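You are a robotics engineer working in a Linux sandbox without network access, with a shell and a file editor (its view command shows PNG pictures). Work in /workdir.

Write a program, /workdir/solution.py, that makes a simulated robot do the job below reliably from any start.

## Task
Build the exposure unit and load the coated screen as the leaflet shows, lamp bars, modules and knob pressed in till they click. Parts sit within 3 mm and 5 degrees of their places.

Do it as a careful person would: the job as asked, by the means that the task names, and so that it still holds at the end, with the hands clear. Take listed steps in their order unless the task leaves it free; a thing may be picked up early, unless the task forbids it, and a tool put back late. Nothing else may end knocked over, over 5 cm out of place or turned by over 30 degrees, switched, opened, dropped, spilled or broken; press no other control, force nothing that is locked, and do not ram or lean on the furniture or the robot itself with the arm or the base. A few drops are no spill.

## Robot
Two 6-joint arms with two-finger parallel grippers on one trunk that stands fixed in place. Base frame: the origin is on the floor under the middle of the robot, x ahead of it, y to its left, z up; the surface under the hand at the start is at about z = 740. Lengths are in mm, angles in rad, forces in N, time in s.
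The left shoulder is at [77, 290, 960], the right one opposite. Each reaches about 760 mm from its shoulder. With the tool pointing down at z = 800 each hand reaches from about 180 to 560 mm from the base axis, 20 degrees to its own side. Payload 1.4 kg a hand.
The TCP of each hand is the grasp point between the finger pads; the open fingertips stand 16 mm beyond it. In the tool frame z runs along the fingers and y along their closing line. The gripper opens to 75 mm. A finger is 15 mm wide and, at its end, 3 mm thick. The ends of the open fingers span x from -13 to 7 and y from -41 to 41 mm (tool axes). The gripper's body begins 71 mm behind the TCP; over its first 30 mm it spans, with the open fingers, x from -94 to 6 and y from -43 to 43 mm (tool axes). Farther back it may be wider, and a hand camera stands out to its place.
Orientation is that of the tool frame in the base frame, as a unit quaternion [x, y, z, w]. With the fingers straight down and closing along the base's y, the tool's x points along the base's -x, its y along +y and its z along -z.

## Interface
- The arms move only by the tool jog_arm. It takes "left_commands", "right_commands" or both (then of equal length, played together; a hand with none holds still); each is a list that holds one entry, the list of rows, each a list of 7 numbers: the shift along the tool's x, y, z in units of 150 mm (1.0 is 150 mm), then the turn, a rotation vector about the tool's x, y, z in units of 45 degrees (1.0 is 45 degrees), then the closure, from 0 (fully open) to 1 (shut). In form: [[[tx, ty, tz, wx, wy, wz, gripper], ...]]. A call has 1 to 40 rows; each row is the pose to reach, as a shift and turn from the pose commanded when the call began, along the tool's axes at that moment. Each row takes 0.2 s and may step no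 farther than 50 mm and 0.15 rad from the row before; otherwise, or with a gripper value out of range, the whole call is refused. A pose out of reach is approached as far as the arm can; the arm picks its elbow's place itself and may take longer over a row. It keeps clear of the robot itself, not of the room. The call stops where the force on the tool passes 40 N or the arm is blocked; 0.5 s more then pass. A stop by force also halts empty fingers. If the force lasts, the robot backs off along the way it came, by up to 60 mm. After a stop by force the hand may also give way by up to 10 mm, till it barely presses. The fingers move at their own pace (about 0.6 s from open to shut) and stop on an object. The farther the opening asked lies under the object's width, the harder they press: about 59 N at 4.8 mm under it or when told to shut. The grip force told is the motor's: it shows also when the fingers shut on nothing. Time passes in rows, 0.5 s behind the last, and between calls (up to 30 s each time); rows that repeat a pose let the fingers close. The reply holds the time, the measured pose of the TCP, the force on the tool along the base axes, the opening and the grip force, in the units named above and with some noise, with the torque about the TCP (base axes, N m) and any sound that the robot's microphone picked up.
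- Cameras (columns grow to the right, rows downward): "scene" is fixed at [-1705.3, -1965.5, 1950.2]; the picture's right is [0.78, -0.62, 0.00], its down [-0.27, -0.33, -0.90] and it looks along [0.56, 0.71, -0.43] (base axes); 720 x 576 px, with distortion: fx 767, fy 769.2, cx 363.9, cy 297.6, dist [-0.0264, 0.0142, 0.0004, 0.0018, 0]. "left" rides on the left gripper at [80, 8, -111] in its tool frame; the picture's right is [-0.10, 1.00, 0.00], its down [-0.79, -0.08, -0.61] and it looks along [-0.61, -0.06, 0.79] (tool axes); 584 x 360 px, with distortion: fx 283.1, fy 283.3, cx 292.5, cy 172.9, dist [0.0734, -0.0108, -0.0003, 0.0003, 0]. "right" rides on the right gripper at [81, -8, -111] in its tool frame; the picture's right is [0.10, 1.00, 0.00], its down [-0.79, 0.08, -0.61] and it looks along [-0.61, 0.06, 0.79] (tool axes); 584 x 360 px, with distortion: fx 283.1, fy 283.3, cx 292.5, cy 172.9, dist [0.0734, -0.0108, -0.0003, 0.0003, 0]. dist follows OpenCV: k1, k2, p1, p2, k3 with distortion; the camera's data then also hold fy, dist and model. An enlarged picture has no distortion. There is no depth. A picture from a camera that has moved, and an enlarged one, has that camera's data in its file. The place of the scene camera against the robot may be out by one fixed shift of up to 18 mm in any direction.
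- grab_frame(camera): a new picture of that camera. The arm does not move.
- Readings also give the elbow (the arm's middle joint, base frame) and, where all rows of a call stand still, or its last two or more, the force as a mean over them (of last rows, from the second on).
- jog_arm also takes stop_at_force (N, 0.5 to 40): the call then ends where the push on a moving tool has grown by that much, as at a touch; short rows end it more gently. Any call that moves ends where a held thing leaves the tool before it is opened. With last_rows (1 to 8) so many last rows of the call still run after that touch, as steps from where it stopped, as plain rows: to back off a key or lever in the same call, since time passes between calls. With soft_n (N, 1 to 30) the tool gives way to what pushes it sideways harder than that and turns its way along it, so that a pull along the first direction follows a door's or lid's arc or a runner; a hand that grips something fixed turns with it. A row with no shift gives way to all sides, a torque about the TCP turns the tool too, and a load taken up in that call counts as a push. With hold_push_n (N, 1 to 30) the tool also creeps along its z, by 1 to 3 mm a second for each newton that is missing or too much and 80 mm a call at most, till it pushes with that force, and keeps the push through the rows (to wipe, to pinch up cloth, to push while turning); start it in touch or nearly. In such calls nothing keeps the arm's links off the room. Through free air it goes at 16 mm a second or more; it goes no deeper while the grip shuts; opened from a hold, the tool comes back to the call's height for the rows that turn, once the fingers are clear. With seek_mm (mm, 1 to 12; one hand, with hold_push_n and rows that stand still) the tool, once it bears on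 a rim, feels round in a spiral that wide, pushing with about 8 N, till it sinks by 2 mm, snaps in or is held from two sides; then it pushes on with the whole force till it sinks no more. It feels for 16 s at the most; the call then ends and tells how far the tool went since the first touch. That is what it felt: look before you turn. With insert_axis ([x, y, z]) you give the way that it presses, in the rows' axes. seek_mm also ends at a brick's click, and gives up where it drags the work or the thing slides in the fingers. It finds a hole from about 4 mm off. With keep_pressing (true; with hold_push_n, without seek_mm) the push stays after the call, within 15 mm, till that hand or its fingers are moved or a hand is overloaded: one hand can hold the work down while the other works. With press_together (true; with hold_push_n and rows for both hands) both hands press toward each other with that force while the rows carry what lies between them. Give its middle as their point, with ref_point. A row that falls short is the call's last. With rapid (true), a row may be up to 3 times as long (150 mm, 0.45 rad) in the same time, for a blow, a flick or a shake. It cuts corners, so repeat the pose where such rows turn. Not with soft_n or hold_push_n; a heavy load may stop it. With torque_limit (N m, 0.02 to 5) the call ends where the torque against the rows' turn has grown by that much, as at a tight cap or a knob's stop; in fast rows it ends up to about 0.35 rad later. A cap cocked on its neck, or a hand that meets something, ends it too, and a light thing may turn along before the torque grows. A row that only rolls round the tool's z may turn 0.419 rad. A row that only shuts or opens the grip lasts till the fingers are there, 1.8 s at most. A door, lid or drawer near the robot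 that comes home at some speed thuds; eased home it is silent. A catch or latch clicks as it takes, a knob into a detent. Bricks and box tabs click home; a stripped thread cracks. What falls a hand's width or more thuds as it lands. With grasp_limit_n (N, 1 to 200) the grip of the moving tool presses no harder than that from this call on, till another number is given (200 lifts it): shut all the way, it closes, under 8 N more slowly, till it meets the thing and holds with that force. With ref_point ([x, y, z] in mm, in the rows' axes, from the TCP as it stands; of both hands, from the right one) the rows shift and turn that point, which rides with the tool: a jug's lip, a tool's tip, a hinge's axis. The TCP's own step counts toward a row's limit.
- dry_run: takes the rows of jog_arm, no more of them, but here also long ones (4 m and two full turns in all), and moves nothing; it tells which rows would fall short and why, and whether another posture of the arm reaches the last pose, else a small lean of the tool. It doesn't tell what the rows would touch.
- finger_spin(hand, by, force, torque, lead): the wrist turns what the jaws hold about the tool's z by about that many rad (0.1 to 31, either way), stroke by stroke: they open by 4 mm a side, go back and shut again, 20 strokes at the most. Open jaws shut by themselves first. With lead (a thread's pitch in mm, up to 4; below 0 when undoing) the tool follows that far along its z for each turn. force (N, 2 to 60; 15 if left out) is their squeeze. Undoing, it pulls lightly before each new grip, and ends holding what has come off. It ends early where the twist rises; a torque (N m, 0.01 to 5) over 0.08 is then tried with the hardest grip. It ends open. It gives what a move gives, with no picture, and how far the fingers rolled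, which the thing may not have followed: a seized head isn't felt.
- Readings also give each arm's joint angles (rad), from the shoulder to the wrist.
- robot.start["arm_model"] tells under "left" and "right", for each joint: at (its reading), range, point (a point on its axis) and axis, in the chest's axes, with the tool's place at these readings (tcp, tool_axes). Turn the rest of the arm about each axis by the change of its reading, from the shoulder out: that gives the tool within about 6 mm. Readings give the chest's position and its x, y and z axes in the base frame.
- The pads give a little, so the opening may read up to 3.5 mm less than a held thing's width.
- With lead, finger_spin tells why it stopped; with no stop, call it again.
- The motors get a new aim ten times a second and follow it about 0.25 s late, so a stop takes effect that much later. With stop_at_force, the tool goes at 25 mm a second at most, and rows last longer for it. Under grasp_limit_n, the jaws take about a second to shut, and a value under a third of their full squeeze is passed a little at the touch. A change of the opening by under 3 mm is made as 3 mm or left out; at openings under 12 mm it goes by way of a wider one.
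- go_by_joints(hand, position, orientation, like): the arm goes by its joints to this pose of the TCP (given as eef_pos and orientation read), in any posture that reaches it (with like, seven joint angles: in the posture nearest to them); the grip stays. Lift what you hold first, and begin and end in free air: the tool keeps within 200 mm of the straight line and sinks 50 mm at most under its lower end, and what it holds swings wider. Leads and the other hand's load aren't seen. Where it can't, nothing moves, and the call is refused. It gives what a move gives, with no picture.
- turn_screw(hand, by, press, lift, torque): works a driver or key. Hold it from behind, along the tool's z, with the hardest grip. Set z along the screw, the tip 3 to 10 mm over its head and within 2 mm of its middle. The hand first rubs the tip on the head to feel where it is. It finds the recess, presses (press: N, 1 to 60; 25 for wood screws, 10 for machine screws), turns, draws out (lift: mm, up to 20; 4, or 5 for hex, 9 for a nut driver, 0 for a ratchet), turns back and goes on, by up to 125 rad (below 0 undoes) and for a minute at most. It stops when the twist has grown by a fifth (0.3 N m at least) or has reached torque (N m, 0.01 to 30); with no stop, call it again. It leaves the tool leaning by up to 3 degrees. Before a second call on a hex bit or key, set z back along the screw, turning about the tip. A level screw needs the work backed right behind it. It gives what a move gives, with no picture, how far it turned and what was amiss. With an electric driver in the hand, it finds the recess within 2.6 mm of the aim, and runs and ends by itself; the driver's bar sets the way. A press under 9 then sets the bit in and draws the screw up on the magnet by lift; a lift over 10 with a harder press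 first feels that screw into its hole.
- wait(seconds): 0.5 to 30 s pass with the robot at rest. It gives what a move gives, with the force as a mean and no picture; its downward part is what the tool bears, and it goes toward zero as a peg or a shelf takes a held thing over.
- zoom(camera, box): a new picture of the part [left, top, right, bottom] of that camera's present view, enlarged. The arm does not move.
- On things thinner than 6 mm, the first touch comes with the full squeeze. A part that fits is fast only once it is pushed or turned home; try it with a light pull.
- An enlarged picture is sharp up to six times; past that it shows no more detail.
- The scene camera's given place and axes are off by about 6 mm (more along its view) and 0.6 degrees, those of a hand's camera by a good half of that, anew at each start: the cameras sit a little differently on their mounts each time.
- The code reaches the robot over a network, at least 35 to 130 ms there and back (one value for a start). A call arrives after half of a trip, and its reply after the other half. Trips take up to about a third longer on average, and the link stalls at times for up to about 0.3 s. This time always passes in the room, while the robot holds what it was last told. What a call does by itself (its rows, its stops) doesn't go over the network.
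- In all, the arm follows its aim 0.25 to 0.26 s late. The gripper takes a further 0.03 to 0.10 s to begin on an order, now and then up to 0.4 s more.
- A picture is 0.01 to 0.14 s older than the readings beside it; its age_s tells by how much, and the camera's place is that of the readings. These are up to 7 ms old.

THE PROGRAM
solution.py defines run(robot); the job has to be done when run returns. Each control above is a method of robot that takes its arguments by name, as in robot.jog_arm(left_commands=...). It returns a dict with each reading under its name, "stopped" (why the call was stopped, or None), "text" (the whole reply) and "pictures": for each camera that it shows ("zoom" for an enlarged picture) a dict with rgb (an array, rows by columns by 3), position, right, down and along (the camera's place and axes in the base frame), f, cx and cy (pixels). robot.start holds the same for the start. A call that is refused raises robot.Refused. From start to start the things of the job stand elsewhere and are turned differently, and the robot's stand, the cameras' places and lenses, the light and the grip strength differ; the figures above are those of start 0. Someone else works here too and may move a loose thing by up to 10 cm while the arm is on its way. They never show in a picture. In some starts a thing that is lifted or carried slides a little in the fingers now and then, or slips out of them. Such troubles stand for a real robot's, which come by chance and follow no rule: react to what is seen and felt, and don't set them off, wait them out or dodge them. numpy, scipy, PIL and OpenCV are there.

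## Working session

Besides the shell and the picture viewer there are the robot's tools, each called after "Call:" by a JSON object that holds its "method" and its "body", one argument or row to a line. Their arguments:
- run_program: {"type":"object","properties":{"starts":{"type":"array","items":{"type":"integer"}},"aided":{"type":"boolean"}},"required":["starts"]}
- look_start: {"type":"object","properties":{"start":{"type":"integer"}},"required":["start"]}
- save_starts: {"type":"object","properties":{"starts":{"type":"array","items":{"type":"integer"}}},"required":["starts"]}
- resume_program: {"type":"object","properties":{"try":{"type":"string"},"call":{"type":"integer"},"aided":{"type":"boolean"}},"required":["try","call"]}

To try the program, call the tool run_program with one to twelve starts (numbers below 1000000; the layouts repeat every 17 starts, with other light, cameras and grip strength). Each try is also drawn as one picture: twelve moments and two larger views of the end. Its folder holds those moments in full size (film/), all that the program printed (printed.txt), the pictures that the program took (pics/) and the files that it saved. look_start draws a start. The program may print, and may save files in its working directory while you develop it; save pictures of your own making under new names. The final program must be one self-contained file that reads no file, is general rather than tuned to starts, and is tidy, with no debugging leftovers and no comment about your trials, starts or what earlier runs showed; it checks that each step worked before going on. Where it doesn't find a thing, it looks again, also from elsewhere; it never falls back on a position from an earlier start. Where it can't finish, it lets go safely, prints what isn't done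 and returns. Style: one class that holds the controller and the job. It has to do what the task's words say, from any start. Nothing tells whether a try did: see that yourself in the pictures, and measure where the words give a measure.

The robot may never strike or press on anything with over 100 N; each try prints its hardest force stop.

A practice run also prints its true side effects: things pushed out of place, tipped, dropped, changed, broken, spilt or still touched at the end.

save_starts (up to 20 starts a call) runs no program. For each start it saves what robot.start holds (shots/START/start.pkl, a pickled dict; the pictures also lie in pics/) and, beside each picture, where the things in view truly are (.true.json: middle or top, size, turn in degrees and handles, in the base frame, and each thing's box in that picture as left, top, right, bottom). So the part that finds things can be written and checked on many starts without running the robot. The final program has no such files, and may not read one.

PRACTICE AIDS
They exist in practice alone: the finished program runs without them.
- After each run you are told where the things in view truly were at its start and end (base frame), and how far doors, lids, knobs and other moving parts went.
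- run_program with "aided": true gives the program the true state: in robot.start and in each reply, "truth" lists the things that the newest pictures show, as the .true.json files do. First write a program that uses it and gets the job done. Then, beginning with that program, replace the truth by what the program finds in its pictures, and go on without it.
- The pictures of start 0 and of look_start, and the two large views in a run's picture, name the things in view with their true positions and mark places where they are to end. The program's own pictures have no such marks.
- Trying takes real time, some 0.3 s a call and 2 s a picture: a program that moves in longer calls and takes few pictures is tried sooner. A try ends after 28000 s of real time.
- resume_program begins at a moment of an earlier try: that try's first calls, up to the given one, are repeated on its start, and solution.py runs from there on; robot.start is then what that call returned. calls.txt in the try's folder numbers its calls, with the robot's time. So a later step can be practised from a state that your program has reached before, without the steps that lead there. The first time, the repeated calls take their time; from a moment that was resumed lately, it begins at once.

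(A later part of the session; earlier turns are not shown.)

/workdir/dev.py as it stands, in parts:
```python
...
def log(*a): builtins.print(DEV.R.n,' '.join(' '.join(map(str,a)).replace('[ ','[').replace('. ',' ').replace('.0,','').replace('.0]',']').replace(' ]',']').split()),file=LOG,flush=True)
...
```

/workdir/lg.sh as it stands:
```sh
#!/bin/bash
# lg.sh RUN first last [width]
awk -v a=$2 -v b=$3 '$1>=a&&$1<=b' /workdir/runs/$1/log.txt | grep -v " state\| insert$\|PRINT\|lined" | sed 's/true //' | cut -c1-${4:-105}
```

Call:
{"method": "run_program", "body": {
  "starts": [43,56,44,46,48,49,57,67,64,54,62,59],
  "aided": true
}}

```text
start 43: the program ran to its end; ended at 1721 s after 1086 calls; force stops 0; side effects: none; picture: runs/030_start43/film.png
truly, at the start (base frame, mm): exposure unit case middle [509.0, 236.0, 759.0], turned 0.0 degrees; corner post middle [594.0, 378.0, 780.0], turned -70.0 degrees; corner post middle [334.0, 266.0, 771.0], turned -17.0 degrees; corner post middle [409.0, 344.0, 767.0], turned -125.0 degrees; framed glass pane middle [617.0, 578.0, 755.0], turned -41.0 degrees; coated screen middle [378.0, 532.0, 758.0], turned -116.0 degrees; pressure pad middle [617.0, -51.0, 780.0], turned -89.0 degrees; ring weight middle [622.0, -223.0, 760.0], turned 101.0 degrees; lamp bar middle [532.0, -54.0, 757.0], turned -89.0 degrees; lamp bar middle [490.0, -65.0, 757.0], turned 85.0 degrees; lamp bar middle [444.0, -56.0, 757.0], turned -89.0 degrees; lamp bar middle [400.0, -57.0, 757.0], turned -89.0 degrees; lamp driver middle [460.0, -166.0, 764.0], turned 147.0 degrees; cooling fan middle [330.0, -22.0, 758.0], turned 13.0 degrees; switch module middle [443.0, -231.0, 760.0], turned 138.0 degrees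; timer knob middle [363.0, -186.0, 758.0], turned -110.0 degrees
truly, at the end (base frame, mm): exposure unit case middle [482.0, 235.0, 759.0], turned -1.0 degrees; corner post middle [526.0, 164.0, 783.0], turned 99.0 degrees; corner post middle [357.0, 308.0, 783.0], turned 144.0 degrees; corner post middle [355.0, 166.0, 783.0], turned 175.0 degrees; framed glass pane middle [441.0, 235.0, 813.0], turned 179.0 degrees; coated screen middle [442.0, 235.0, 819.0], turned -180.0 degrees; pressure pad middle [441.0, 235.0, 843.0], turned -180.0 degrees; ring weight middle [440.0, 236.0, 845.0], turned -75.0 degrees; lamp bar middle [442.0, 290.0, 760.0], turned 180.0 degrees; lamp bar middle [442.0, 254.0, 760.0], turned 179.0 degrees; lamp bar middle [441.0, 218.0, 760.0], turned -1.0 degrees; lamp bar middle [441.0, 182.0, 760.0], turned 0.0 degrees; lamp driver middle [582.0, 302.0, 781.0], turned 180.0 degrees; cooling fan middle [582.0, 246.0, 775.0], turned -90.0 degrees; switch module middle [563.0, 172.0, 778.0], turned 180.0 degrees; timer knob middle [603.0, 172.0, 776.0], turned -76.0 degrees
The unit is built and the screen is loaded.

start 56: the program ran to its end; ended at 2305 s after 1413 calls; force stops 0; side effects: none; picture: runs/030_start56/film.png
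truly, at the start (base frame, mm): exposure unit case middle [530.0, 210.0, 759.0], turned -89.0 degrees; corner post middle [546.0, 413.0, 780.0], turned -19.0 degrees; corner post middle [670.0, 360.0, 771.0], turned 53.0 degrees; corner post middle [385.0, 362.0, 771.0], turned -106.0 degrees; corner post middle [454.0, 469.0, 780.0], turned 171.0 degrees; framed glass pane middle [650.0, 562.0, 755.0], turned -172.0 degrees; coated screen middle [377.0, 588.0, 758.0], turned -109.0 degrees; pressure pad middle [617.0, -39.0, 780.0], turned -92.0 degrees; ring weight middle [644.0, -224.0, 759.0], turned 135.0 degrees; lamp bar middle [297.0, -177.0, 747.0], turned -88.0 degrees; lamp bar middle [513.0, -14.0, 757.0], turned 62.0 degrees; lamp bar middle [444.0, -31.0, 757.0], turned -92.0 degrees; lamp bar middle [340.0, -10.0, 757.0], turned -144.0 degrees; lamp driver middle [674.0, -151.0, 763.0], turned 8.0 degrees; cooling fan middle [407.0, -218.0, 756.0], turned -78.0 degrees; switch module middle [560.0, -160.0, 760.0], turned -21.0 degrees
truly, at the end (base frame, mm): exposure unit case middle [508.0, 213.0, 759.0], turned -89.0 degrees; corner post middle [577.0, 340.0, 783.0], turned -10.0 degrees; corner post middle [437.0, 166.0, 783.0], turned -42.0 degrees; corner post middle [579.0, 168.0, 783.0], turned 120.0 degrees; corner post middle [435.0, 337.0, 783.0], turned -158.0 degrees; framed glass pane middle [507.0, 253.0, 813.0], turned -89.0 degrees; coated screen middle [508.0, 253.0, 819.0], turned -88.0 degrees; pressure pad middle [507.0, 253.0, 843.0], turned -88.0 degrees; ring weight middle [508.0, 253.0, 845.0], turned 151.0 degrees; lamp bar middle [561.0, 253.0, 760.0], turned -89.0 degrees; lamp bar middle [525.0, 253.0, 760.0],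 turned 91.0 degrees; lamp bar middle [489.0, 252.0, 760.0], turned -89.0 degrees; lamp bar middle [453.0, 252.0, 760.0], turned -89.0 degrees; lamp driver middle [577.0, 114.0, 781.0], turned 91.0 degrees; cooling fan middle [521.0, 113.0, 775.0], turned 90.0 degrees; switch module middle [447.0, 130.0, 778.0], turned 91.0 degrees
The unit is built and the screen is loaded.

start 44: the program ran to its end; ended at 1607 s after 958 calls; force stops 0; side effects: none; picture: runs/030_start44/film.png
truly, at the start (base frame, mm): exposure unit case middle [477.0, 25.0, 759.0], turned 0.0 degrees; corner post middle [573.0, 222.0, 780.0], turned 34.0 degrees; corner post middle [345.0, 280.0, 780.0], turned -109.0 degrees; corner post middle [279.0, 182.0, 748.0], turned -1.0 degrees; corner post middle [264.0, 408.0, 771.0], turned 73.0 degrees; framed glass pane middle [567.0, 406.0, 755.0], turned 149.0 degrees; coated screen middle [355.0, 380.0, 758.0], turned -90.0 degrees; pressure pad middle [576.0, -204.0, 780.0], turned -90.0 degrees; ring weight middle [554.0, -314.0, 760.0], turned 1.0 degrees; lamp bar middle [491.0, -205.0, 757.0], turned -90.0 degrees; lamp bar middle [443.0, -176.0, 757.0], turned -77.0 degrees; lamp bar middle [403.0, -205.0, 757.0], turned -90.0 degrees; lamp bar middle [359.0, -205.0, 757.0], turned -90.0 degrees; lamp driver middle [289.0, -352.0, 764.0], turned -104.0 degrees; cooling fan middle [577.0, -382.0, 758.0], turned 52.0 degrees; switch module middle [616.0, -291.0, 760.0], turned -74.0 degrees
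truly, at the end (base frame, mm): exposure unit case middle [448.0, 21.0, 759.0], turned 1.0 degrees; corner post middle [495.0, -50.0, 783.0], turned 3.0 degrees; corner post middle [323.0, -51.0, 783.0], turned -8.0 degrees; corner post middle [493.0, 93.0, 783.0], turned -178.0 degrees; corner post middle [321.0, 91.0, 783.0], turned 152.0 degrees; framed glass pane middle [409.0, 20.0, 813.0], turned -179.0 degrees; coated screen middle [409.0, 20.0, 819.0], turned 1.0 degrees; pressure pad middle [408.0, 20.0, 843.0], turned 0.0 degrees; ring weight middle [408.0, 21.0, 845.0], turned -108.0 degrees; lamp bar middle [408.0, 39.0, 760.0], turned -179.0 degrees; lamp bar middle [408.0, -33.0, 760.0], turned 1.0 degrees; lamp bar middle [407.0, 75.0, 760.0], turned -179.0 degrees; lamp bar middle [408.0, 3.0, 760.0], turned -179.0 degrees; lamp driver middle [547.0, 90.0, 781.0], turned -179.0 degrees; cooling fan middle [548.0, 34.0, 775.0], turned 1.0 degrees; switch module middle [531.0, -40.0, 778.0], turned -89.0 degrees
The unit is built and the screen is loaded.

start 46: the program ran to its end; ended at 1686 s after 994 calls; force stops 0; side effects: none; picture: runs/030_start46/film.png
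truly, at the start (base frame, mm): exposure unit case middle [356.0, -1.0, 759.0], turned -100.0 degrees; corner post middle [266.0, 345.0, 771.0], turned -157.0 degrees; corner post middle [421.0, 192.0, 780.0], turned 3.0 degrees; corner post middle [262.0, 278.0, 771.0], turned -123.0 degrees; corner post middle [326.0, 208.0, 780.0], turned -120.0 degrees; framed glass pane middle [548.0, 351.0, 755.0], turned 62.0 degrees; coated screen middle [355.0, 330.0, 758.0], turned -90.0 degrees; pressure pad middle [570.0, -240.0, 780.0], turned -90.0 degrees; ring weight middle [571.0, -409.0, 760.0], turned -159.0 degrees; lamp bar middle [314.0, -287.0, 757.0], turned -92.0 degrees; lamp bar middle [441.0, -240.0, 757.0], turned -90.0 degrees; lamp bar middle [397.0, -240.0, 757.0], turned -90.0 degrees; lamp bar middle [353.0, -240.0, 757.0], turned -90.0 degrees; lamp driver middle [417.0, -434.0, 761.0], turned -44.0 degrees; cooling fan middle [390.0, -354.0, 758.0], turned 90.0 degrees; switch module middle [286.0, -388.0, 760.0], turned 5.0 degrees
truly, at the end (base frame, mm): exposure unit case middle [356.0, -1.0, 759.0], turned -100.0 degrees; corner post middle [448.0, 111.0, 783.0], turned -68.0 degrees; corner post middle [278.0, -34.0, 783.0], turned 42.0 degrees; corner post middle [418.0, -59.0, 783.0], turned -100.0 degrees; corner post middle [308.0, 136.0, 783.0], turned -31.0 degrees; framed glass pane middle [362.0, 38.0, 813.0], turned -100.0 degrees; coated screen middle [363.0, 39.0, 819.0], turned -100.0 degrees; pressure pad middle [365.0, 38.0, 843.0], turned 79.0 degrees; ring weight middle [364.0, 37.0, 845.0], turned -98.0 degrees; lamp bar middle [381.0, 35.0, 760.0], turned -100.0 degrees; lamp bar middle [416.0, 29.0, 760.0], turned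 80.0 degrees; lamp bar middle [310.0, 48.0, 760.0], turned -100.0 degrees; lamp bar middle [345.0, 41.0, 760.0], turned -100.0 degrees; lamp driver middle [406.0, -111.0, 781.0], turned 80.0 degrees; cooling fan middle [350.0, -102.0, 775.0], turned 170.0 degrees; switch module middle [281.0, -71.0, 778.0], turned -10.0 degrees
The unit is built and the screen is loaded.

start 48: the program ran to its end; ended at 1749 s after 1076 calls; force stops 0; side effects: none; picture: runs/030_start48/film.png
truly, at the start (base frame, mm): exposure unit case middle [500.0, 0.0, 759.0], turned -90.0 degrees; corner post middle [588.0, 147.0, 770.0], turned -169.0 degrees; corner post middle [690.0, 251.0, 771.0], turned 101.0 degrees; corner post middle [356.0, 274.0, 780.0], turned -17.0 degrees; corner post middle [475.0, 147.0, 771.0], turned 147.0 degrees; framed glass pane middle [635.0, 374.0, 755.0], turned 10.0 degrees; coated screen middle [397.0, 406.0, 758.0], turned 6.0 degrees; pressure pad middle [620.0, -240.0, 780.0], turned -90.0 degrees; ring weight middle [620.0, -370.0, 760.0], turned -90.0 degrees; lamp bar middle [359.0, -225.0, 757.0], turned -85.0 degrees; lamp bar middle [490.0, -203.0, 757.0], turned -148.0 degrees; lamp bar middle [521.0, -418.0, 757.0], turned -177.0 degrees; lamp bar middle [403.0, -240.0, 757.0], turned -90.0 degrees; lamp driver middle [537.0, -354.0, 764.0], turned 133.0 degrees; cooling fan middle [689.0, -377.0, 755.0], turned -115.0 degrees; switch module middle [422.0, -351.0, 760.0], turned 145.0 degrees
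truly, at the end (base frame, mm): exposure unit case middle [473.0, 7.0, 759.0], turned -90.0 degrees; corner post middle [544.0, -39.0, 783.0], turned 129.0 degrees; corner post middle [402.0, -40.0, 783.0], turned 151.0 degrees; corner post middle [401.0, 132.0, 783.0], turned -33.0 degrees; corner post middle [543.0, 134.0, 783.0], turned 12.0 degrees; framed glass pane middle [473.0, 47.0, 813.0], turned -90.0 degrees; coated screen middle [472.0, 47.0, 819.0], turned -89.0 degrees; pressure pad middle [473.0, 47.0, 843.0], turned -90.0 degrees; ring weight middle [472.0, 48.0, 845.0], turned -45.0 degrees; lamp bar middle [454.0, 47.0, 760.0], turned -90.0 degrees; lamp bar middle [418.0, 46.0, 760.0], turned -89.0 degrees; lamp bar middle [490.0, 47.0, 760.0], turned -90.0 degrees; lamp bar middle [526.0, 47.0, 760.0], turned -89.0 degrees; lamp driver middle [541.0, -93.0, 781.0], turned 90.0 degrees; cooling fan middle [485.0, -93.0, 775.0], turned 1.0 degrees; switch module middle [411.0, -76.0, 778.0], turned -179.0 degrees
The unit is built and the screen is loaded.

start 49: the program ran to its end; ended at 1723 s after 1110 calls; force stops 0; side effects: none; picture: runs/030_start49/film.png
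truly, at the start (base frame, mm): exposure unit case middle [488.0, 47.0, 759.0], turned 90.0 degrees; corner post middle [319.0, 213.0, 771.0], turned 151.0 degrees; corner post middle [525.0, 238.0, 780.0], turned -114.0 degrees; corner post middle [491.0, 288.0, 780.0], turned -56.0 degrees; corner post middle [425.0, 294.0, 780.0], turned -31.0 degrees; framed glass pane middle [582.0, 428.0, 755.0], turned 132.0 degrees; coated screen middle [353.0, 408.0, 758.0], turned -94.0 degrees; pressure pad middle [567.0, -191.0, 780.0], turned -87.0 degrees; ring weight middle [637.0, -306.0, 758.0], turned -31.0 degrees; lamp bar middle [482.0, -195.0, 757.0], turned -87.0 degrees; lamp bar middle [420.0, -220.0, 757.0], turned 54.0 degrees; lamp bar middle [301.0, -139.0, 757.0], turned 110.0 degrees; lamp bar middle [350.0, -201.0, 757.0], turned -87.0 degrees; lamp driver middle [508.0, -297.0, 764.0], turned 22.0 degrees; cooling fan middle [388.0, -308.0, 758.0], turned -168.0 degrees; switch module middle [293.0, -321.0, 760.0], turned -96.0 degrees
truly, at the end (base frame, mm): exposure unit case middle [462.0, 44.0, 759.0], turned 90.0 degrees; corner post middle [533.0, -82.0, 783.0], turned -102.0 degrees; corner post middle [391.0, -82.0, 783.0], turned -11.0 degrees; corner post middle [391.0, 90.0, 783.0], turned -93.0 degrees; corner post middle [533.0, 91.0, 783.0], turned -93.0 degrees; framed glass pane middle [463.0, 5.0, 813.0], turned 90.0 degrees; coated screen middle [463.0, 4.0, 819.0], turned 91.0 degrees; pressure pad middle [463.0, 1.0, 843.0], turned -90.0 degrees; ring weight middle [463.0, 2.0, 845.0], turned 82.0 degrees; lamp bar middle [444.0, 4.0, 760.0], turned 91.0 degrees; lamp bar middle [516.0, 5.0, 760.0], turned 91.0 degrees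; lamp bar middle [480.0, 4.0, 760.0], turned 90.0 degrees; lamp bar middle [408.0, 4.0, 760.0], turned 91.0 degrees; lamp driver middle [394.0, 144.0, 781.0], turned 90.0 degrees; cooling fan middle [449.0, 144.0, 775.0], turned 90.0 degrees; switch module middle [524.0, 127.0, 778.0], turned 90.0 degrees
The unit is built and the screen is loaded.

start 57: the program ran to its end; ended at 2133 s after 1285 calls; force stops 0; side effects: none; picture: runs/030_start57/film.png
truly, at the start (base frame, mm): exposure unit case middle [531.0, -1.0, 759.0], turned -90.0 degrees; corner post middle [561.0, 147.0, 770.0], turned -128.0 degrees; corner post middle [311.0, 226.0, 771.0], turned -44.0 degrees; corner post middle [310.0, 342.0, 771.0], turned 170.0 degrees; corner post middle [517.0, 146.0, 770.0], turned -13.0 degrees; framed glass pane middle [590.0, 295.0, 755.0], turned -90.0 degrees; coated screen middle [405.0, 330.0, 758.0], turned -90.0 degrees; pressure pad middle [614.0, -263.0, 780.0], turned -94.0 degrees; ring weight middle [592.0, -413.0, 760.0], turned -150.0 degrees; lamp bar middle [332.0, -176.0, 757.0], turned 118.0 degrees; lamp bar middle [482.0, -280.0, 757.0], turned 74.0 degrees; lamp bar middle [534.0, -271.0, 757.0], turned -103.0 degrees; lamp bar middle [407.0, -282.0, 757.0], turned -98.0 degrees; lamp driver middle [526.0, -388.0, 764.0], turned -94.0 degrees; cooling fan middle [466.0, -402.0, 758.0], turned 93.0 degrees; switch module middle [361.0, -406.0, 760.0], turned 112.0 degrees
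truly, at the end (base frame, mm): exposure unit case middle [502.0, 8.0, 759.0], turned -91.0 degrees; corner post middle [431.0, -37.0, 783.0], turned 161.0 degrees; corner post middle [574.0, 134.0, 783.0], turned 146.0 degrees; corner post middle [432.0, 135.0, 783.0], turned 16.0 degrees; corner post middle [572.0, -38.0, 783.0], turned -12.0 degrees; framed glass pane middle [503.0, 48.0, 813.0], turned -90.0 degrees; coated screen middle [502.0, 48.0, 819.0], turned 90.0 degrees; pressure pad middle [504.0, 49.0, 843.0], turned -90.0 degrees; ring weight middle [503.0, 50.0, 845.0], turned -92.0 degrees; lamp bar middle [520.0, 48.0, 760.0], turned 90.0 degrees; lamp bar middle [448.0, 49.0, 760.0], turned 90.0 degrees; lamp bar middle [556.0, 48.0, 760.0], turned -91.0 degrees; lamp bar middle [484.0, 48.0, 760.0], turned -90.0 degrees; lamp driver middle [569.0, -92.0, 781.0], turned -90.0 degrees; cooling fan middle [513.0, -92.0, 775.0], turned 0.0 degrees; switch module middle [439.0, -73.0, 779.0], turned 90.0 degrees
The unit is built and the screen is loaded.

start 67: the program ran to its end; ended at 2056 s after 1218 calls; force stops 0; side effects: none; picture: runs/030_start67/film.png
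truly, at the start (base frame, mm): exposure unit case middle [542.0, 5.0, 759.0], turned -86.0 degrees; corner post middle [500.0, 268.0, 780.0], turned 70.0 degrees; corner post middle [419.0, 209.0, 780.0], turned -71.0 degrees; corner post middle [488.0, 229.0, 780.0], turned -56.0 degrees; corner post middle [542.0, 285.0, 780.0], turned 87.0 degrees; framed glass pane middle [615.0, 401.0, 755.0], turned -11.0 degrees; coated screen middle [398.0, 394.0, 758.0], turned 166.0 degrees; pressure pad middle [605.0, -235.0, 780.0], turned -89.0 degrees; ring weight middle [449.0, -384.0, 760.0], turned -53.0 degrees; lamp bar middle [520.0, -237.0, 757.0], turned -89.0 degrees; lamp bar middle [476.0, -238.0, 757.0], turned -89.0 degrees; lamp bar middle [432.0, -238.0, 757.0], turned -89.0 degrees; lamp bar middle [333.0, -210.0, 757.0], turned -130.0 degrees; lamp driver middle [561.0, -345.0, 764.0], turned 44.0 degrees; cooling fan middle [684.0, -422.0, 753.0], turned -49.0 degrees; switch module middle [579.0, -439.0, 752.0], turned 169.0 degrees
truly, at the end (base frame, mm): exposure unit case middle [513.0, 7.0, 759.0], turned -86.0 degrees; corner post middle [446.0, -44.0, 783.0], turned 172.0 degrees; corner post middle [588.0, -34.0, 783.0], turned 103.0 degrees; corner post middle [433.0, 127.0, 783.0], turned -15.0 degrees; corner post middle [574.0, 138.0, 783.0], turned -142.0 degrees; framed glass pane middle [511.0, 46.0, 813.0], turned -86.0 degrees; coated screen middle [512.0, 47.0, 819.0], turned 95.0 degrees; pressure pad middle [512.0, 46.0, 843.0], turned -85.0 degrees; ring weight middle [511.0, 46.0, 845.0], turned -153.0 degrees; lamp bar middle [564.0, 51.0, 760.0], turned -85.0 degrees; lamp bar middle [528.0, 48.0, 760.0], turned -85.0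 degrees; lamp bar middle [456.0, 43.0, 760.0], turned -86.0 degrees; lamp bar middle [492.0, 45.0, 760.0], turned -85.0 degrees; lamp driver middle [589.0, -88.0, 781.0], turned 94.0 degrees; cooling fan middle [533.0, -92.0, 775.0], turned -176.0 degrees; switch module middle [458.0, -80.0, 778.0], turned -85.0 degrees
The unit is built and the screen is loaded.

start 64: the program ran to its end; ended at 1456 s after 861 calls; force stops 0; side effects: none; picture: runs/030_start64/film.png
truly, at the start (base frame, mm): exposure unit case middle [425.0, 42.0, 759.0], turned 20.0 degrees; corner post middle [345.0, 178.0, 748.0], turned -4.0 degrees; corner post middle [593.0, 216.0, 780.0], turned -119.0 degrees; corner post middle [493.0, 210.0, 780.0], turned -88.0 degrees; corner post middle [393.0, 322.0, 780.0], turned -15.0 degrees; framed glass pane middle [584.0, 410.0, 755.0], turned -141.0 degrees; coated screen middle [352.0, 463.0, 758.0], turned 179.0 degrees; pressure pad middle [626.0, -263.0, 779.0], turned 175.0 degrees; ring weight middle [610.0, -378.0, 758.0], turned 168.0 degrees; lamp bar middle [528.0, -236.0, 757.0], turned -83.0 degrees; lamp bar middle [437.0, -201.0, 757.0], turned -96.0 degrees; lamp bar middle [393.0, -196.0, 757.0], turned -96.0 degrees; lamp bar middle [414.0, -320.0, 757.0], turned -178.0 degrees; lamp driver middle [306.0, -316.0, 764.0], turned -115.0 degrees; cooling fan middle [403.0, -373.0, 758.0], turned 167.0 degrees; switch module middle [339.0, -401.0, 752.0], turned -16.0 degrees
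truly, at the end (base frame, mm): exposure unit case middle [425.0, 42.0, 759.0], turned 20.0 degrees; corner post middle [494.0, -9.0, 783.0], turned -18.0 degrees; corner post middle [444.0, 124.0, 783.0], turned -1.0 degrees; corner post middle [283.0, 65.0, 783.0], turned 101.0 degrees; framed glass pane middle [390.0, 27.0, 813.0], turned -160.0 degrees; coated screen middle [389.0, 28.0, 819.0], turned -160.0 degrees; pressure pad middle [389.0, 28.0, 843.0], turned -160.0 degrees; ring weight middle [389.0, 27.0, 845.0], turned 47.0 degrees; lamp bar middle [407.0, -23.0, 760.0], turned 20.0 degrees; lamp bar middle [382.0, 45.0, 760.0], turned -160.0 degrees; lamp bar middle [369.0, 78.0, 760.0], turned -160.0 degrees; lamp bar middle [394.0, 11.0, 760.0], turned -160.0 degrees; lamp driver middle [496.0, 140.0, 781.0], turned -160.0 degrees; cooling fan middle [515.0, 87.0, 775.0], turned 109.0 degrees; switch module middle [524.0, 12.0, 778.0], turned 110.0 degrees; timer knob middle [561.0, 25.0, 776.0], turned 78.0 degrees
The unit is built and the screen is loaded.

start 54: the program ran to its end; ended at 1505 s after 945 calls; force stops 0; side effects: none; picture: runs/030_start54/film.png
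truly, at the start (base frame, mm): exposure unit case middle [482.0, 48.0, 759.0], turned -94.0 degrees; corner post middle [387.0, 280.0, 780.0], turned 60.0 degrees; corner post middle [436.0, 266.0, 780.0], turned -89.0 degrees; corner post middle [314.0, 384.0, 771.0], turned -28.0 degrees; corner post middle [316.0, 233.0, 771.0], turned 72.0 degrees; framed glass pane middle [587.0, 412.0, 755.0], turned -79.0 degrees; coated screen middle [408.0, 393.0, 758.0], turned -89.0 degrees; pressure pad middle [623.0, -194.0, 780.0], turned -89.0 degrees; ring weight middle [658.0, -320.0, 760.0], turned -12.0 degrees; lamp bar middle [538.0, -196.0, 757.0], turned -89.0 degrees; lamp bar middle [338.0, -146.0, 757.0], turned 103.0 degrees; lamp bar middle [450.0, -198.0, 757.0], turned -89.0 degrees; lamp bar middle [406.0, -198.0, 757.0], turned -89.0 degrees; lamp driver middle [337.0, -379.0, 764.0], turned -176.0 degrees; cooling fan middle [481.0, -293.0, 758.0], turned -179.0 degrees; switch module middle [554.0, -330.0, 760.0], turned -94.0 degrees
truly, at the end (base frame, mm): exposure unit case middle [453.0, 53.0, 759.0], turned -94.0 degrees; corner post middle [390.0, 184.0, 783.0], turned 6.0 degrees; corner post middle [380.0, 12.0, 783.0], turned 28.0 degrees; corner post middle [521.0, 3.0, 783.0], turned -14.0 degrees; corner post middle [532.0, 175.0, 783.0], turned -120.0 degrees; framed glass pane middle [456.0, 93.0, 813.0], turned -94.0 degrees; coated screen middle [456.0, 94.0, 819.0], turned 87.0 degrees; pressure pad middle [456.0, 93.0, 843.0], turned 87.0 degrees; ring weight middle [456.0, 93.0, 845.0], turned 41.0 degrees; lamp bar middle [509.0, 90.0, 760.0], turned -93.0 degrees; lamp bar middle [438.0, 94.0, 760.0], turned -94.0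 degrees; lamp bar middle [474.0, 92.0, 760.0], turned -93.0 degrees; lamp bar middle [402.0, 97.0, 760.0], turned -94.0 degrees; lamp driver middle [515.0, -51.0, 781.0], turned -93.0 degrees; cooling fan middle [459.0, -47.0, 775.0], turned 176.0 degrees; switch module middle [386.0, -25.0, 778.0], turned -3.0 degrees
The unit is built and the screen is loaded.

start 62: the program ran to its end; ended at 1476 s after 915 calls; force stops 0; side effects: none; picture: runs/030_start62/film.png
truly, at the start (base frame, mm): exposure unit case middle [567.0, 105.0, 759.0], turned -88.0 degrees; corner post middle [453.0, 320.0, 780.0], turned -74.0 degrees; corner post middle [393.0, 269.0, 771.0], turned -54.0 degrees; corner post middle [334.0, 417.0, 780.0], turned 66.0 degrees; corner post middle [338.0, 372.0, 780.0], turned 92.0 degrees; framed glass pane middle [602.0, 517.0, 755.0], turned 44.0 degrees; coated screen middle [378.0, 533.0, 758.0], turned 97.0 degrees; pressure pad middle [605.0, -144.0, 780.0], turned -87.0 degrees; ring weight middle [575.0, -330.0, 759.0], turned 76.0 degrees; lamp bar middle [520.0, -149.0, 757.0], turned -87.0 degrees; lamp bar middle [340.0, -58.0, 754.0], turned -90.0 degrees; lamp bar middle [432.0, -154.0, 757.0], turned -87.0 degrees; lamp bar middle [388.0, -157.0, 757.0], turned -87.0 degrees; lamp driver middle [328.0, -321.0, 764.0], turned -167.0 degrees; cooling fan middle [497.0, -282.0, 758.0], turned 3.0 degrees; switch module middle [468.0, -330.0, 760.0], turned 58.0 degrees
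truly, at the end (base frame, mm): exposure unit case middle [541.0, 106.0, 759.0], turned -87.0 degrees; corner post middle [604.0, 236.0, 783.0], turned 45.0 degrees; corner post middle [614.0, 64.0, 783.0], turned -53.0 degrees; corner post middle [462.0, 227.0, 783.0], turned -26.0 degrees; corner post middle [472.0, 55.0, 783.0], turned -8.0 degrees; framed glass pane middle [539.0, 146.0, 813.0], turned -87.0 degrees; coated screen middle [539.0, 146.0, 819.0], turned -86.0 degrees; pressure pad middle [538.0, 145.0, 843.0], turned 94.0 degrees; ring weight middle [538.0, 146.0, 845.0], turned 111.0 degrees; lamp bar middle [521.0, 144.0, 760.0], turned -86.0 degrees; lamp bar middle [485.0, 142.0, 760.0], turned -86.0 degrees; lamp bar middle [592.0, 149.0, 760.0], turned 93.0 degrees; lamp bar middle [556.0, 147.0, 760.0], turned 94.0 degrees; lamp driver middle [615.0, 10.0, 781.0], turned -86.0 degrees; cooling fan middle [559.0, 6.0, 775.0], turned 4.0 degrees; switch module middle [484.0, 20.0, 778.0], turned 94.0 degrees
The unit is built and the screen is loaded.

start 59: the program ran to its end; ended at 1499 s after 915 calls; force stops 0; side effects: none; picture: runs/030_start59/film.png
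truly, at the start (base frame, mm): exposure unit case middle [500.0, 50.0, 759.0], turned -90.0 degrees; corner post middle [349.0, 205.0, 771.0], turned 64.0 degrees; corner post middle [386.0, 268.0, 780.0], turned -143.0 degrees; corner post middle [461.0, 211.0, 771.0], turned 88.0 degrees; framed glass pane middle [606.0, 419.0, 755.0], turned -15.0 degrees; coated screen middle [397.0, 435.0, 758.0], turned 72.0 degrees; pressure pad middle [621.0, -219.0, 780.0], turned -93.0 degrees; ring weight middle [387.0, -366.0, 760.0], turned -171.0 degrees; lamp bar middle [537.0, -215.0, 757.0], turned -93.0 degrees; lamp bar middle [493.0, -213.0, 757.0], turned -93.0 degrees; lamp bar middle [449.0, -211.0, 757.0], turned -93.0 degrees; lamp bar middle [341.0, -194.0, 757.0], turned -89.0 degrees; lamp driver middle [401.0, -240.0, 764.0], turned -103.0 degrees; cooling fan middle [662.0, -371.0, 758.0], turned -147.0 degrees; switch module middle [517.0, -350.0, 760.0], turned -155.0 degrees; timer knob middle [294.0, -345.0, 751.0], turned 88.0 degrees
truly, at the end (base frame, mm): exposure unit case middle [471.0, 55.0, 759.0], turned -90.0 degrees; corner post middle [399.0, 9.0, 783.0], turned -18.0 degrees; corner post middle [541.0, 182.0, 783.0], turned 165.0 degrees; corner post middle [399.0, 181.0, 783.0], turned -56.0 degrees; corner post middle [541.0, 9.0, 783.0], turned 75.0 degrees; framed glass pane middle [471.0, 94.0, 813.0], turned -90.0 degrees; coated screen middle [471.0, 96.0, 819.0], turned -90.0 degrees; pressure pad middle [470.0, 96.0, 843.0], turned 90.0 degrees; ring weight middle [471.0, 96.0, 845.0], turned -112.0 degrees; lamp bar middle [453.0, 95.0, 760.0], turned -90.0 degrees; lamp bar middle [489.0, 96.0, 760.0], turned -90.0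 degrees; lamp bar middle [417.0, 95.0, 760.0], turned -90.0 degrees; lamp bar middle [525.0, 96.0, 760.0], turned -90.0 degrees; lamp driver middle [539.0, -44.0, 781.0], turned -89.0 degrees; cooling fan middle [483.0, -44.0, 775.0], turned -90.0 degrees; switch module middle [409.0, -27.0, 778.0], turned -90.0 degrees
The unit is built and the screen is loaded.
```

```bash
cd /workdir; cat > ov.sh <<'E'
#!/bin/bash
# ov.sh NNN : setbacks and final stack per start
cd /workdir; grep -H "PRINT Trying\|heard: [^s]" runs/$1_*/log.txt | sed 's/runs.[0-9]*_start//;s/.log.txt//;s/PRINT Trying again, as //;s/; the commanded.*//;s/was stopped (stopped in row [0-9]* ([a-z]* hand)://' | cut -c1-110
for d in runs/$1_*; do echo ${d:14} snaps $(grep -c "heard: snap" $d/log.txt) presses $(grep -c " bear -9 " $d/log.txt) stacks $(grep -c " stack " $d/log.txt) $(grep " stack " $d/log.txt | tail -1 | sed 's/.* stack //;s/[a-z]* \[/[/g'); done
E
chmod +x ov.sh; ./ov.sh 030
```

```text
43:329 the bar is no longer where it was.
46:357 the fan is no longer where it was.
46:685 the fingers did not get the post.
46:750 the post is no longer where it was.
48:300 the bar is no longer where it was.
49:586 the switch is no longer where it was.
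49:866 the left arm  the held thing left the tool
54:224 the bar is no longer where it was.
56:503 the fingers did not get the bar.
56:623 the fingers did not get the bar.
56:894 the post is no longer where it was.
56:1237 the left arm  the held thing left the tool
57:1093 the screen is no longer where it was.
59:328 the fingers did not get the fan.
67:661 the fingers did not get the switch.
67:682 the fingers did not get the switch.
67:704 the fingers did not get the switch.
67:725 the fingers did not get the switch.
67:747 the fingers did not get the switch.
67:981 the left arm  the held thing left the tool
67:1069 the right arm  the held thing left the tool
43 snaps 8 presses 11 stacks 4 [0.5 0.5] [0 -0.7] [-0.5 0.6] [-1 -0.7] [-0.8 1.5 0] [-2 0.3] 0.98
44 snaps 8 presses 8 stacks 4 [0.2 -0.4] [1 -0.3] [0.2 -0.4] [-0 -0.3] [-0.3 0.9 0] [0 0.7] 0.98
46 snaps 8 presses 9 stacks 4 [-0.9 0.2] [-0.6 -0.1] [-0.4 1.6] [0 2.1] [0.1 1.4 0] [1.2 1.3] 0.98
48 snaps 8 presses 8 stacks 4 [-0.2 0.4] [0 -1.] [-0.2 0.5] [0 0.] [-0.8 -0.4 0] [-1 -1.] 0.97
49 snaps 8 presses 7 stacks 3 [1.4 -0.6] [0 -1.] [-1.6 -0.5] [-3 -1.] [-1.2 -0.9 0] [-2 -1.] 0.97
54 snaps 8 presses 9 stacks 3 [-0.6 0.2] [-1.1 0.1] [0.4 0.6] [-0.1 0.2] [-0.5 0.5 0] [-0.1 0.2] 0.97
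56 snaps 8 presses 8 stacks 4 [-0.1 0.5] [0 0.7] [0.2 0] [-0 -0.3] [-0.3 0.4 0] [0 0.7] 0.99
57 snaps 8 presses 7 stacks 3 [0.3 -1] [0 -0.7] [-0.1 0.9] [-1 1.3] [-1 0.2 0] [-2 0.3] 0.99
59 snaps 8 presses 8 stacks 3 [-0.8 0.7] [-1 0.] [-0.3 -0.2] [-1 -1.] [-1.1 0.2 0] [-1 0.] 0.98
62 snaps 8 presses 8 stacks 4 [-0.4 -0.1] [-0 0.1] [0.8 -0.1] [0.9 -1] [0.1 0 0] [-0.1 -0.9] 0.99
64 snaps 8 presses 8 stacks 3 [0.9 -0.4] [1.4 -0.8] [0.3 0.3] [1.4 -0.8] [-0.3 -0 0] [1 -1.8] 0.95
67 snaps 8 presses 9 stacks 3 [-0.2 1.2] [0 1.8] [0.2 1.2] [1 1.7] [0.4 0.4 0] [1 0.7] 0.97
```

```bash
cd /workdir && n=$(grep "plan switch" runs/030_start57/log.txt | tail -1 | cut -d' ' -f1); ./lg.sh 030_start57 $((n+12)) $((n+40)) 110 | head -12; ./lg.sh 030_start67 650 790 120 | grep -v "find_again\|case \|bear 0" | head -44; python3 show.py 030_start67 655-661,664-670,676-682 3 0.6
```

```text
762 see 0.80 [-0.6 0.4 19.9 0.1 0.1 -0] [335 -79 798] y90 T0
764 see 0.81 [0 0.1 9.4 0.1 -0.1 0.2] [335 -80 787] y90 T1
766 bear -4 [0.2 0.4 5.2 0 -0.4 0.2] [335 -80 783] y90 T1 F [-2 -2 3]
767 see 0.79 [-0 -0 5.5 -0 -0.3 0.2] [335 -80 783] y90 T1
769 bear -9 [1.2 -0.4 4.3 -0.2 -0.6 0.2] [335 -80 783] y90 T1 F [1 0 8]
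770 bear -13 [1.6 -1 2.2 -0.3 -0.9 0.2] [335 -80 781] y90 T1 F [3 1 14]
771 >> ['heard: snap']
771 bear -18 [1.8 -1.1 -0.9 -0.3 -1.2 0.2] [335 -80 779] y90 T1 F [1 1 16]
772 bear -4 [1.3 -0.4 1.1 -0.3 -1.2 0.4] [335 -80 779] y90 T1 F [0 0 5]
773 bear 0 [-0.4 -0.1 1.6 -0.1 -0.7 0.3] [335 -80 779] y90 T1 F [-2 -1 0]
650 >> ['heard: snap']
650 bear -22 [0.6 -1 -1.6 -1.3 0 0.1] F [-1 0 21]
651 bear -4 [0.7 -0.3 -0.1 -1.1 0.1 -0.1] F [0 -1 4]
654 plan switch 16.9 r@[582 -443 760] tilt40 ask1 m18 -> r@[361 -359 769] tilt40 ask0 m8 STAGE
657 refit switch 1.00 n77 [-0.3 1.9 0.6 -0 0.1 0.3]
657 correct [-1.8 1.3 -1.1 0.5 0.3 0.3]
661 SETBACK in grip the fingers did not get the switch
674 inspect switch 0.97 [584.4 -435.8 753.1] y-10.8 T90.0 [578 -437 752] y169 T90
674 plan switch 17.6 r@[581 -440 760] tilt40 ask1 m18 -> r@[352 -384 769] tilt40 ask0 m8 STAGE
677 refit switch 1.00 n77 [0.5 0.4 0.6 -0 0.1 -0.1]
677 correct [-0.9 -1.8 1.7 0 0.1 -0.4]
682 SETBACK in grip the fingers did not get the switch
695 inspect switch 0.96 [585.5 -436.2 752.9] y-11.1 T90.0 [579 -437 752] y168 T90
695 plan switch 17.8 r@[581 -444 760] tilt40 ask1 m18 -> r@[418 -294 773] tilt40 ask0 m8 STAGE
698 refit switch 1.00 n60 [0.2 0.6 0.2 0.4 -0.4 0.1]
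698 correct [-0.8 -0.6 -0.6 0.6 -0.2 0]
704 SETBACK in grip the fingers did not get the switch
717 inspect switch 0.98 [589.4 -439.8 752.7] y-14.4 T90.0 [583 -441 752] y165 T90
717 plan switch 17.7 r@[586 -444 760] tilt40 ask1 m18 -> r@[351 -372 769] tilt40 ask0 m8 STAGE
721 refit switch 1.00 n77 [-0.5 0.8 0.5 0.1 0.1 0.3]
721 correct [-1.8 -0.2 -1.3 0.3 0.5 0.2]
725 SETBACK in grip the fingers did not get the switch
738 inspect switch 0.94 [589.4 -439.5 752.5] y-15.3 T90.0 [582 -440 752] y165 T90
738 plan switch 17.8 r@[585 -447 759] tilt40 ask1 m18 -> r@[407 -297 773] tilt40 ask0 m8 STAGE
741 refit switch 1.00 n60 [-0.3 1.3 0.2 0.5 -0.4 0.7]
741 correct [-1.7 0.2 -1.8 0.8 -0.3 0.7]
747 SETBACK in grip the fingers did not get the switch
760 inspect switch 0.99 [589.1 -438.8 752.9] y-15.6 T90.0 [582 -440 752] y164 T90
760 plan switch 17.7 r@[584 -450 760] tilt40 ask1 m18 -> r@[385 -347 776] tilt40 ask0 m8 STAGE
764 refit switch 1.00 n77 [0.4 1.1 0.6 0 0 0.3]
764 correct [-0.6 -0.4 0.1 0.3 0.2 0.1]
770 grasp1 0.99 n40 [-4.2 0 3.8 0.1 1.3 -0]
770 picked switch w 23.1 sag [0.5 1.6 -0.1 -0 -0.2 0.1]
772 set_down
786 inspect switch 0.96 [388.5 -343.2 760.8] y60.5 T0.0 [383 -343 760] y-30 T0
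786 plan switch 1.5 r@[389 -342 776] tilt7 ask0 m16 -> r@[349 -78 794] tilt7 ask0 m8
790 refit switch 1.00 n77 [-0 1.1 0.6 0.1 0.1 -0]
790 correct [-0.8 0.8 0.3 0.3 0.4 0.1]
```

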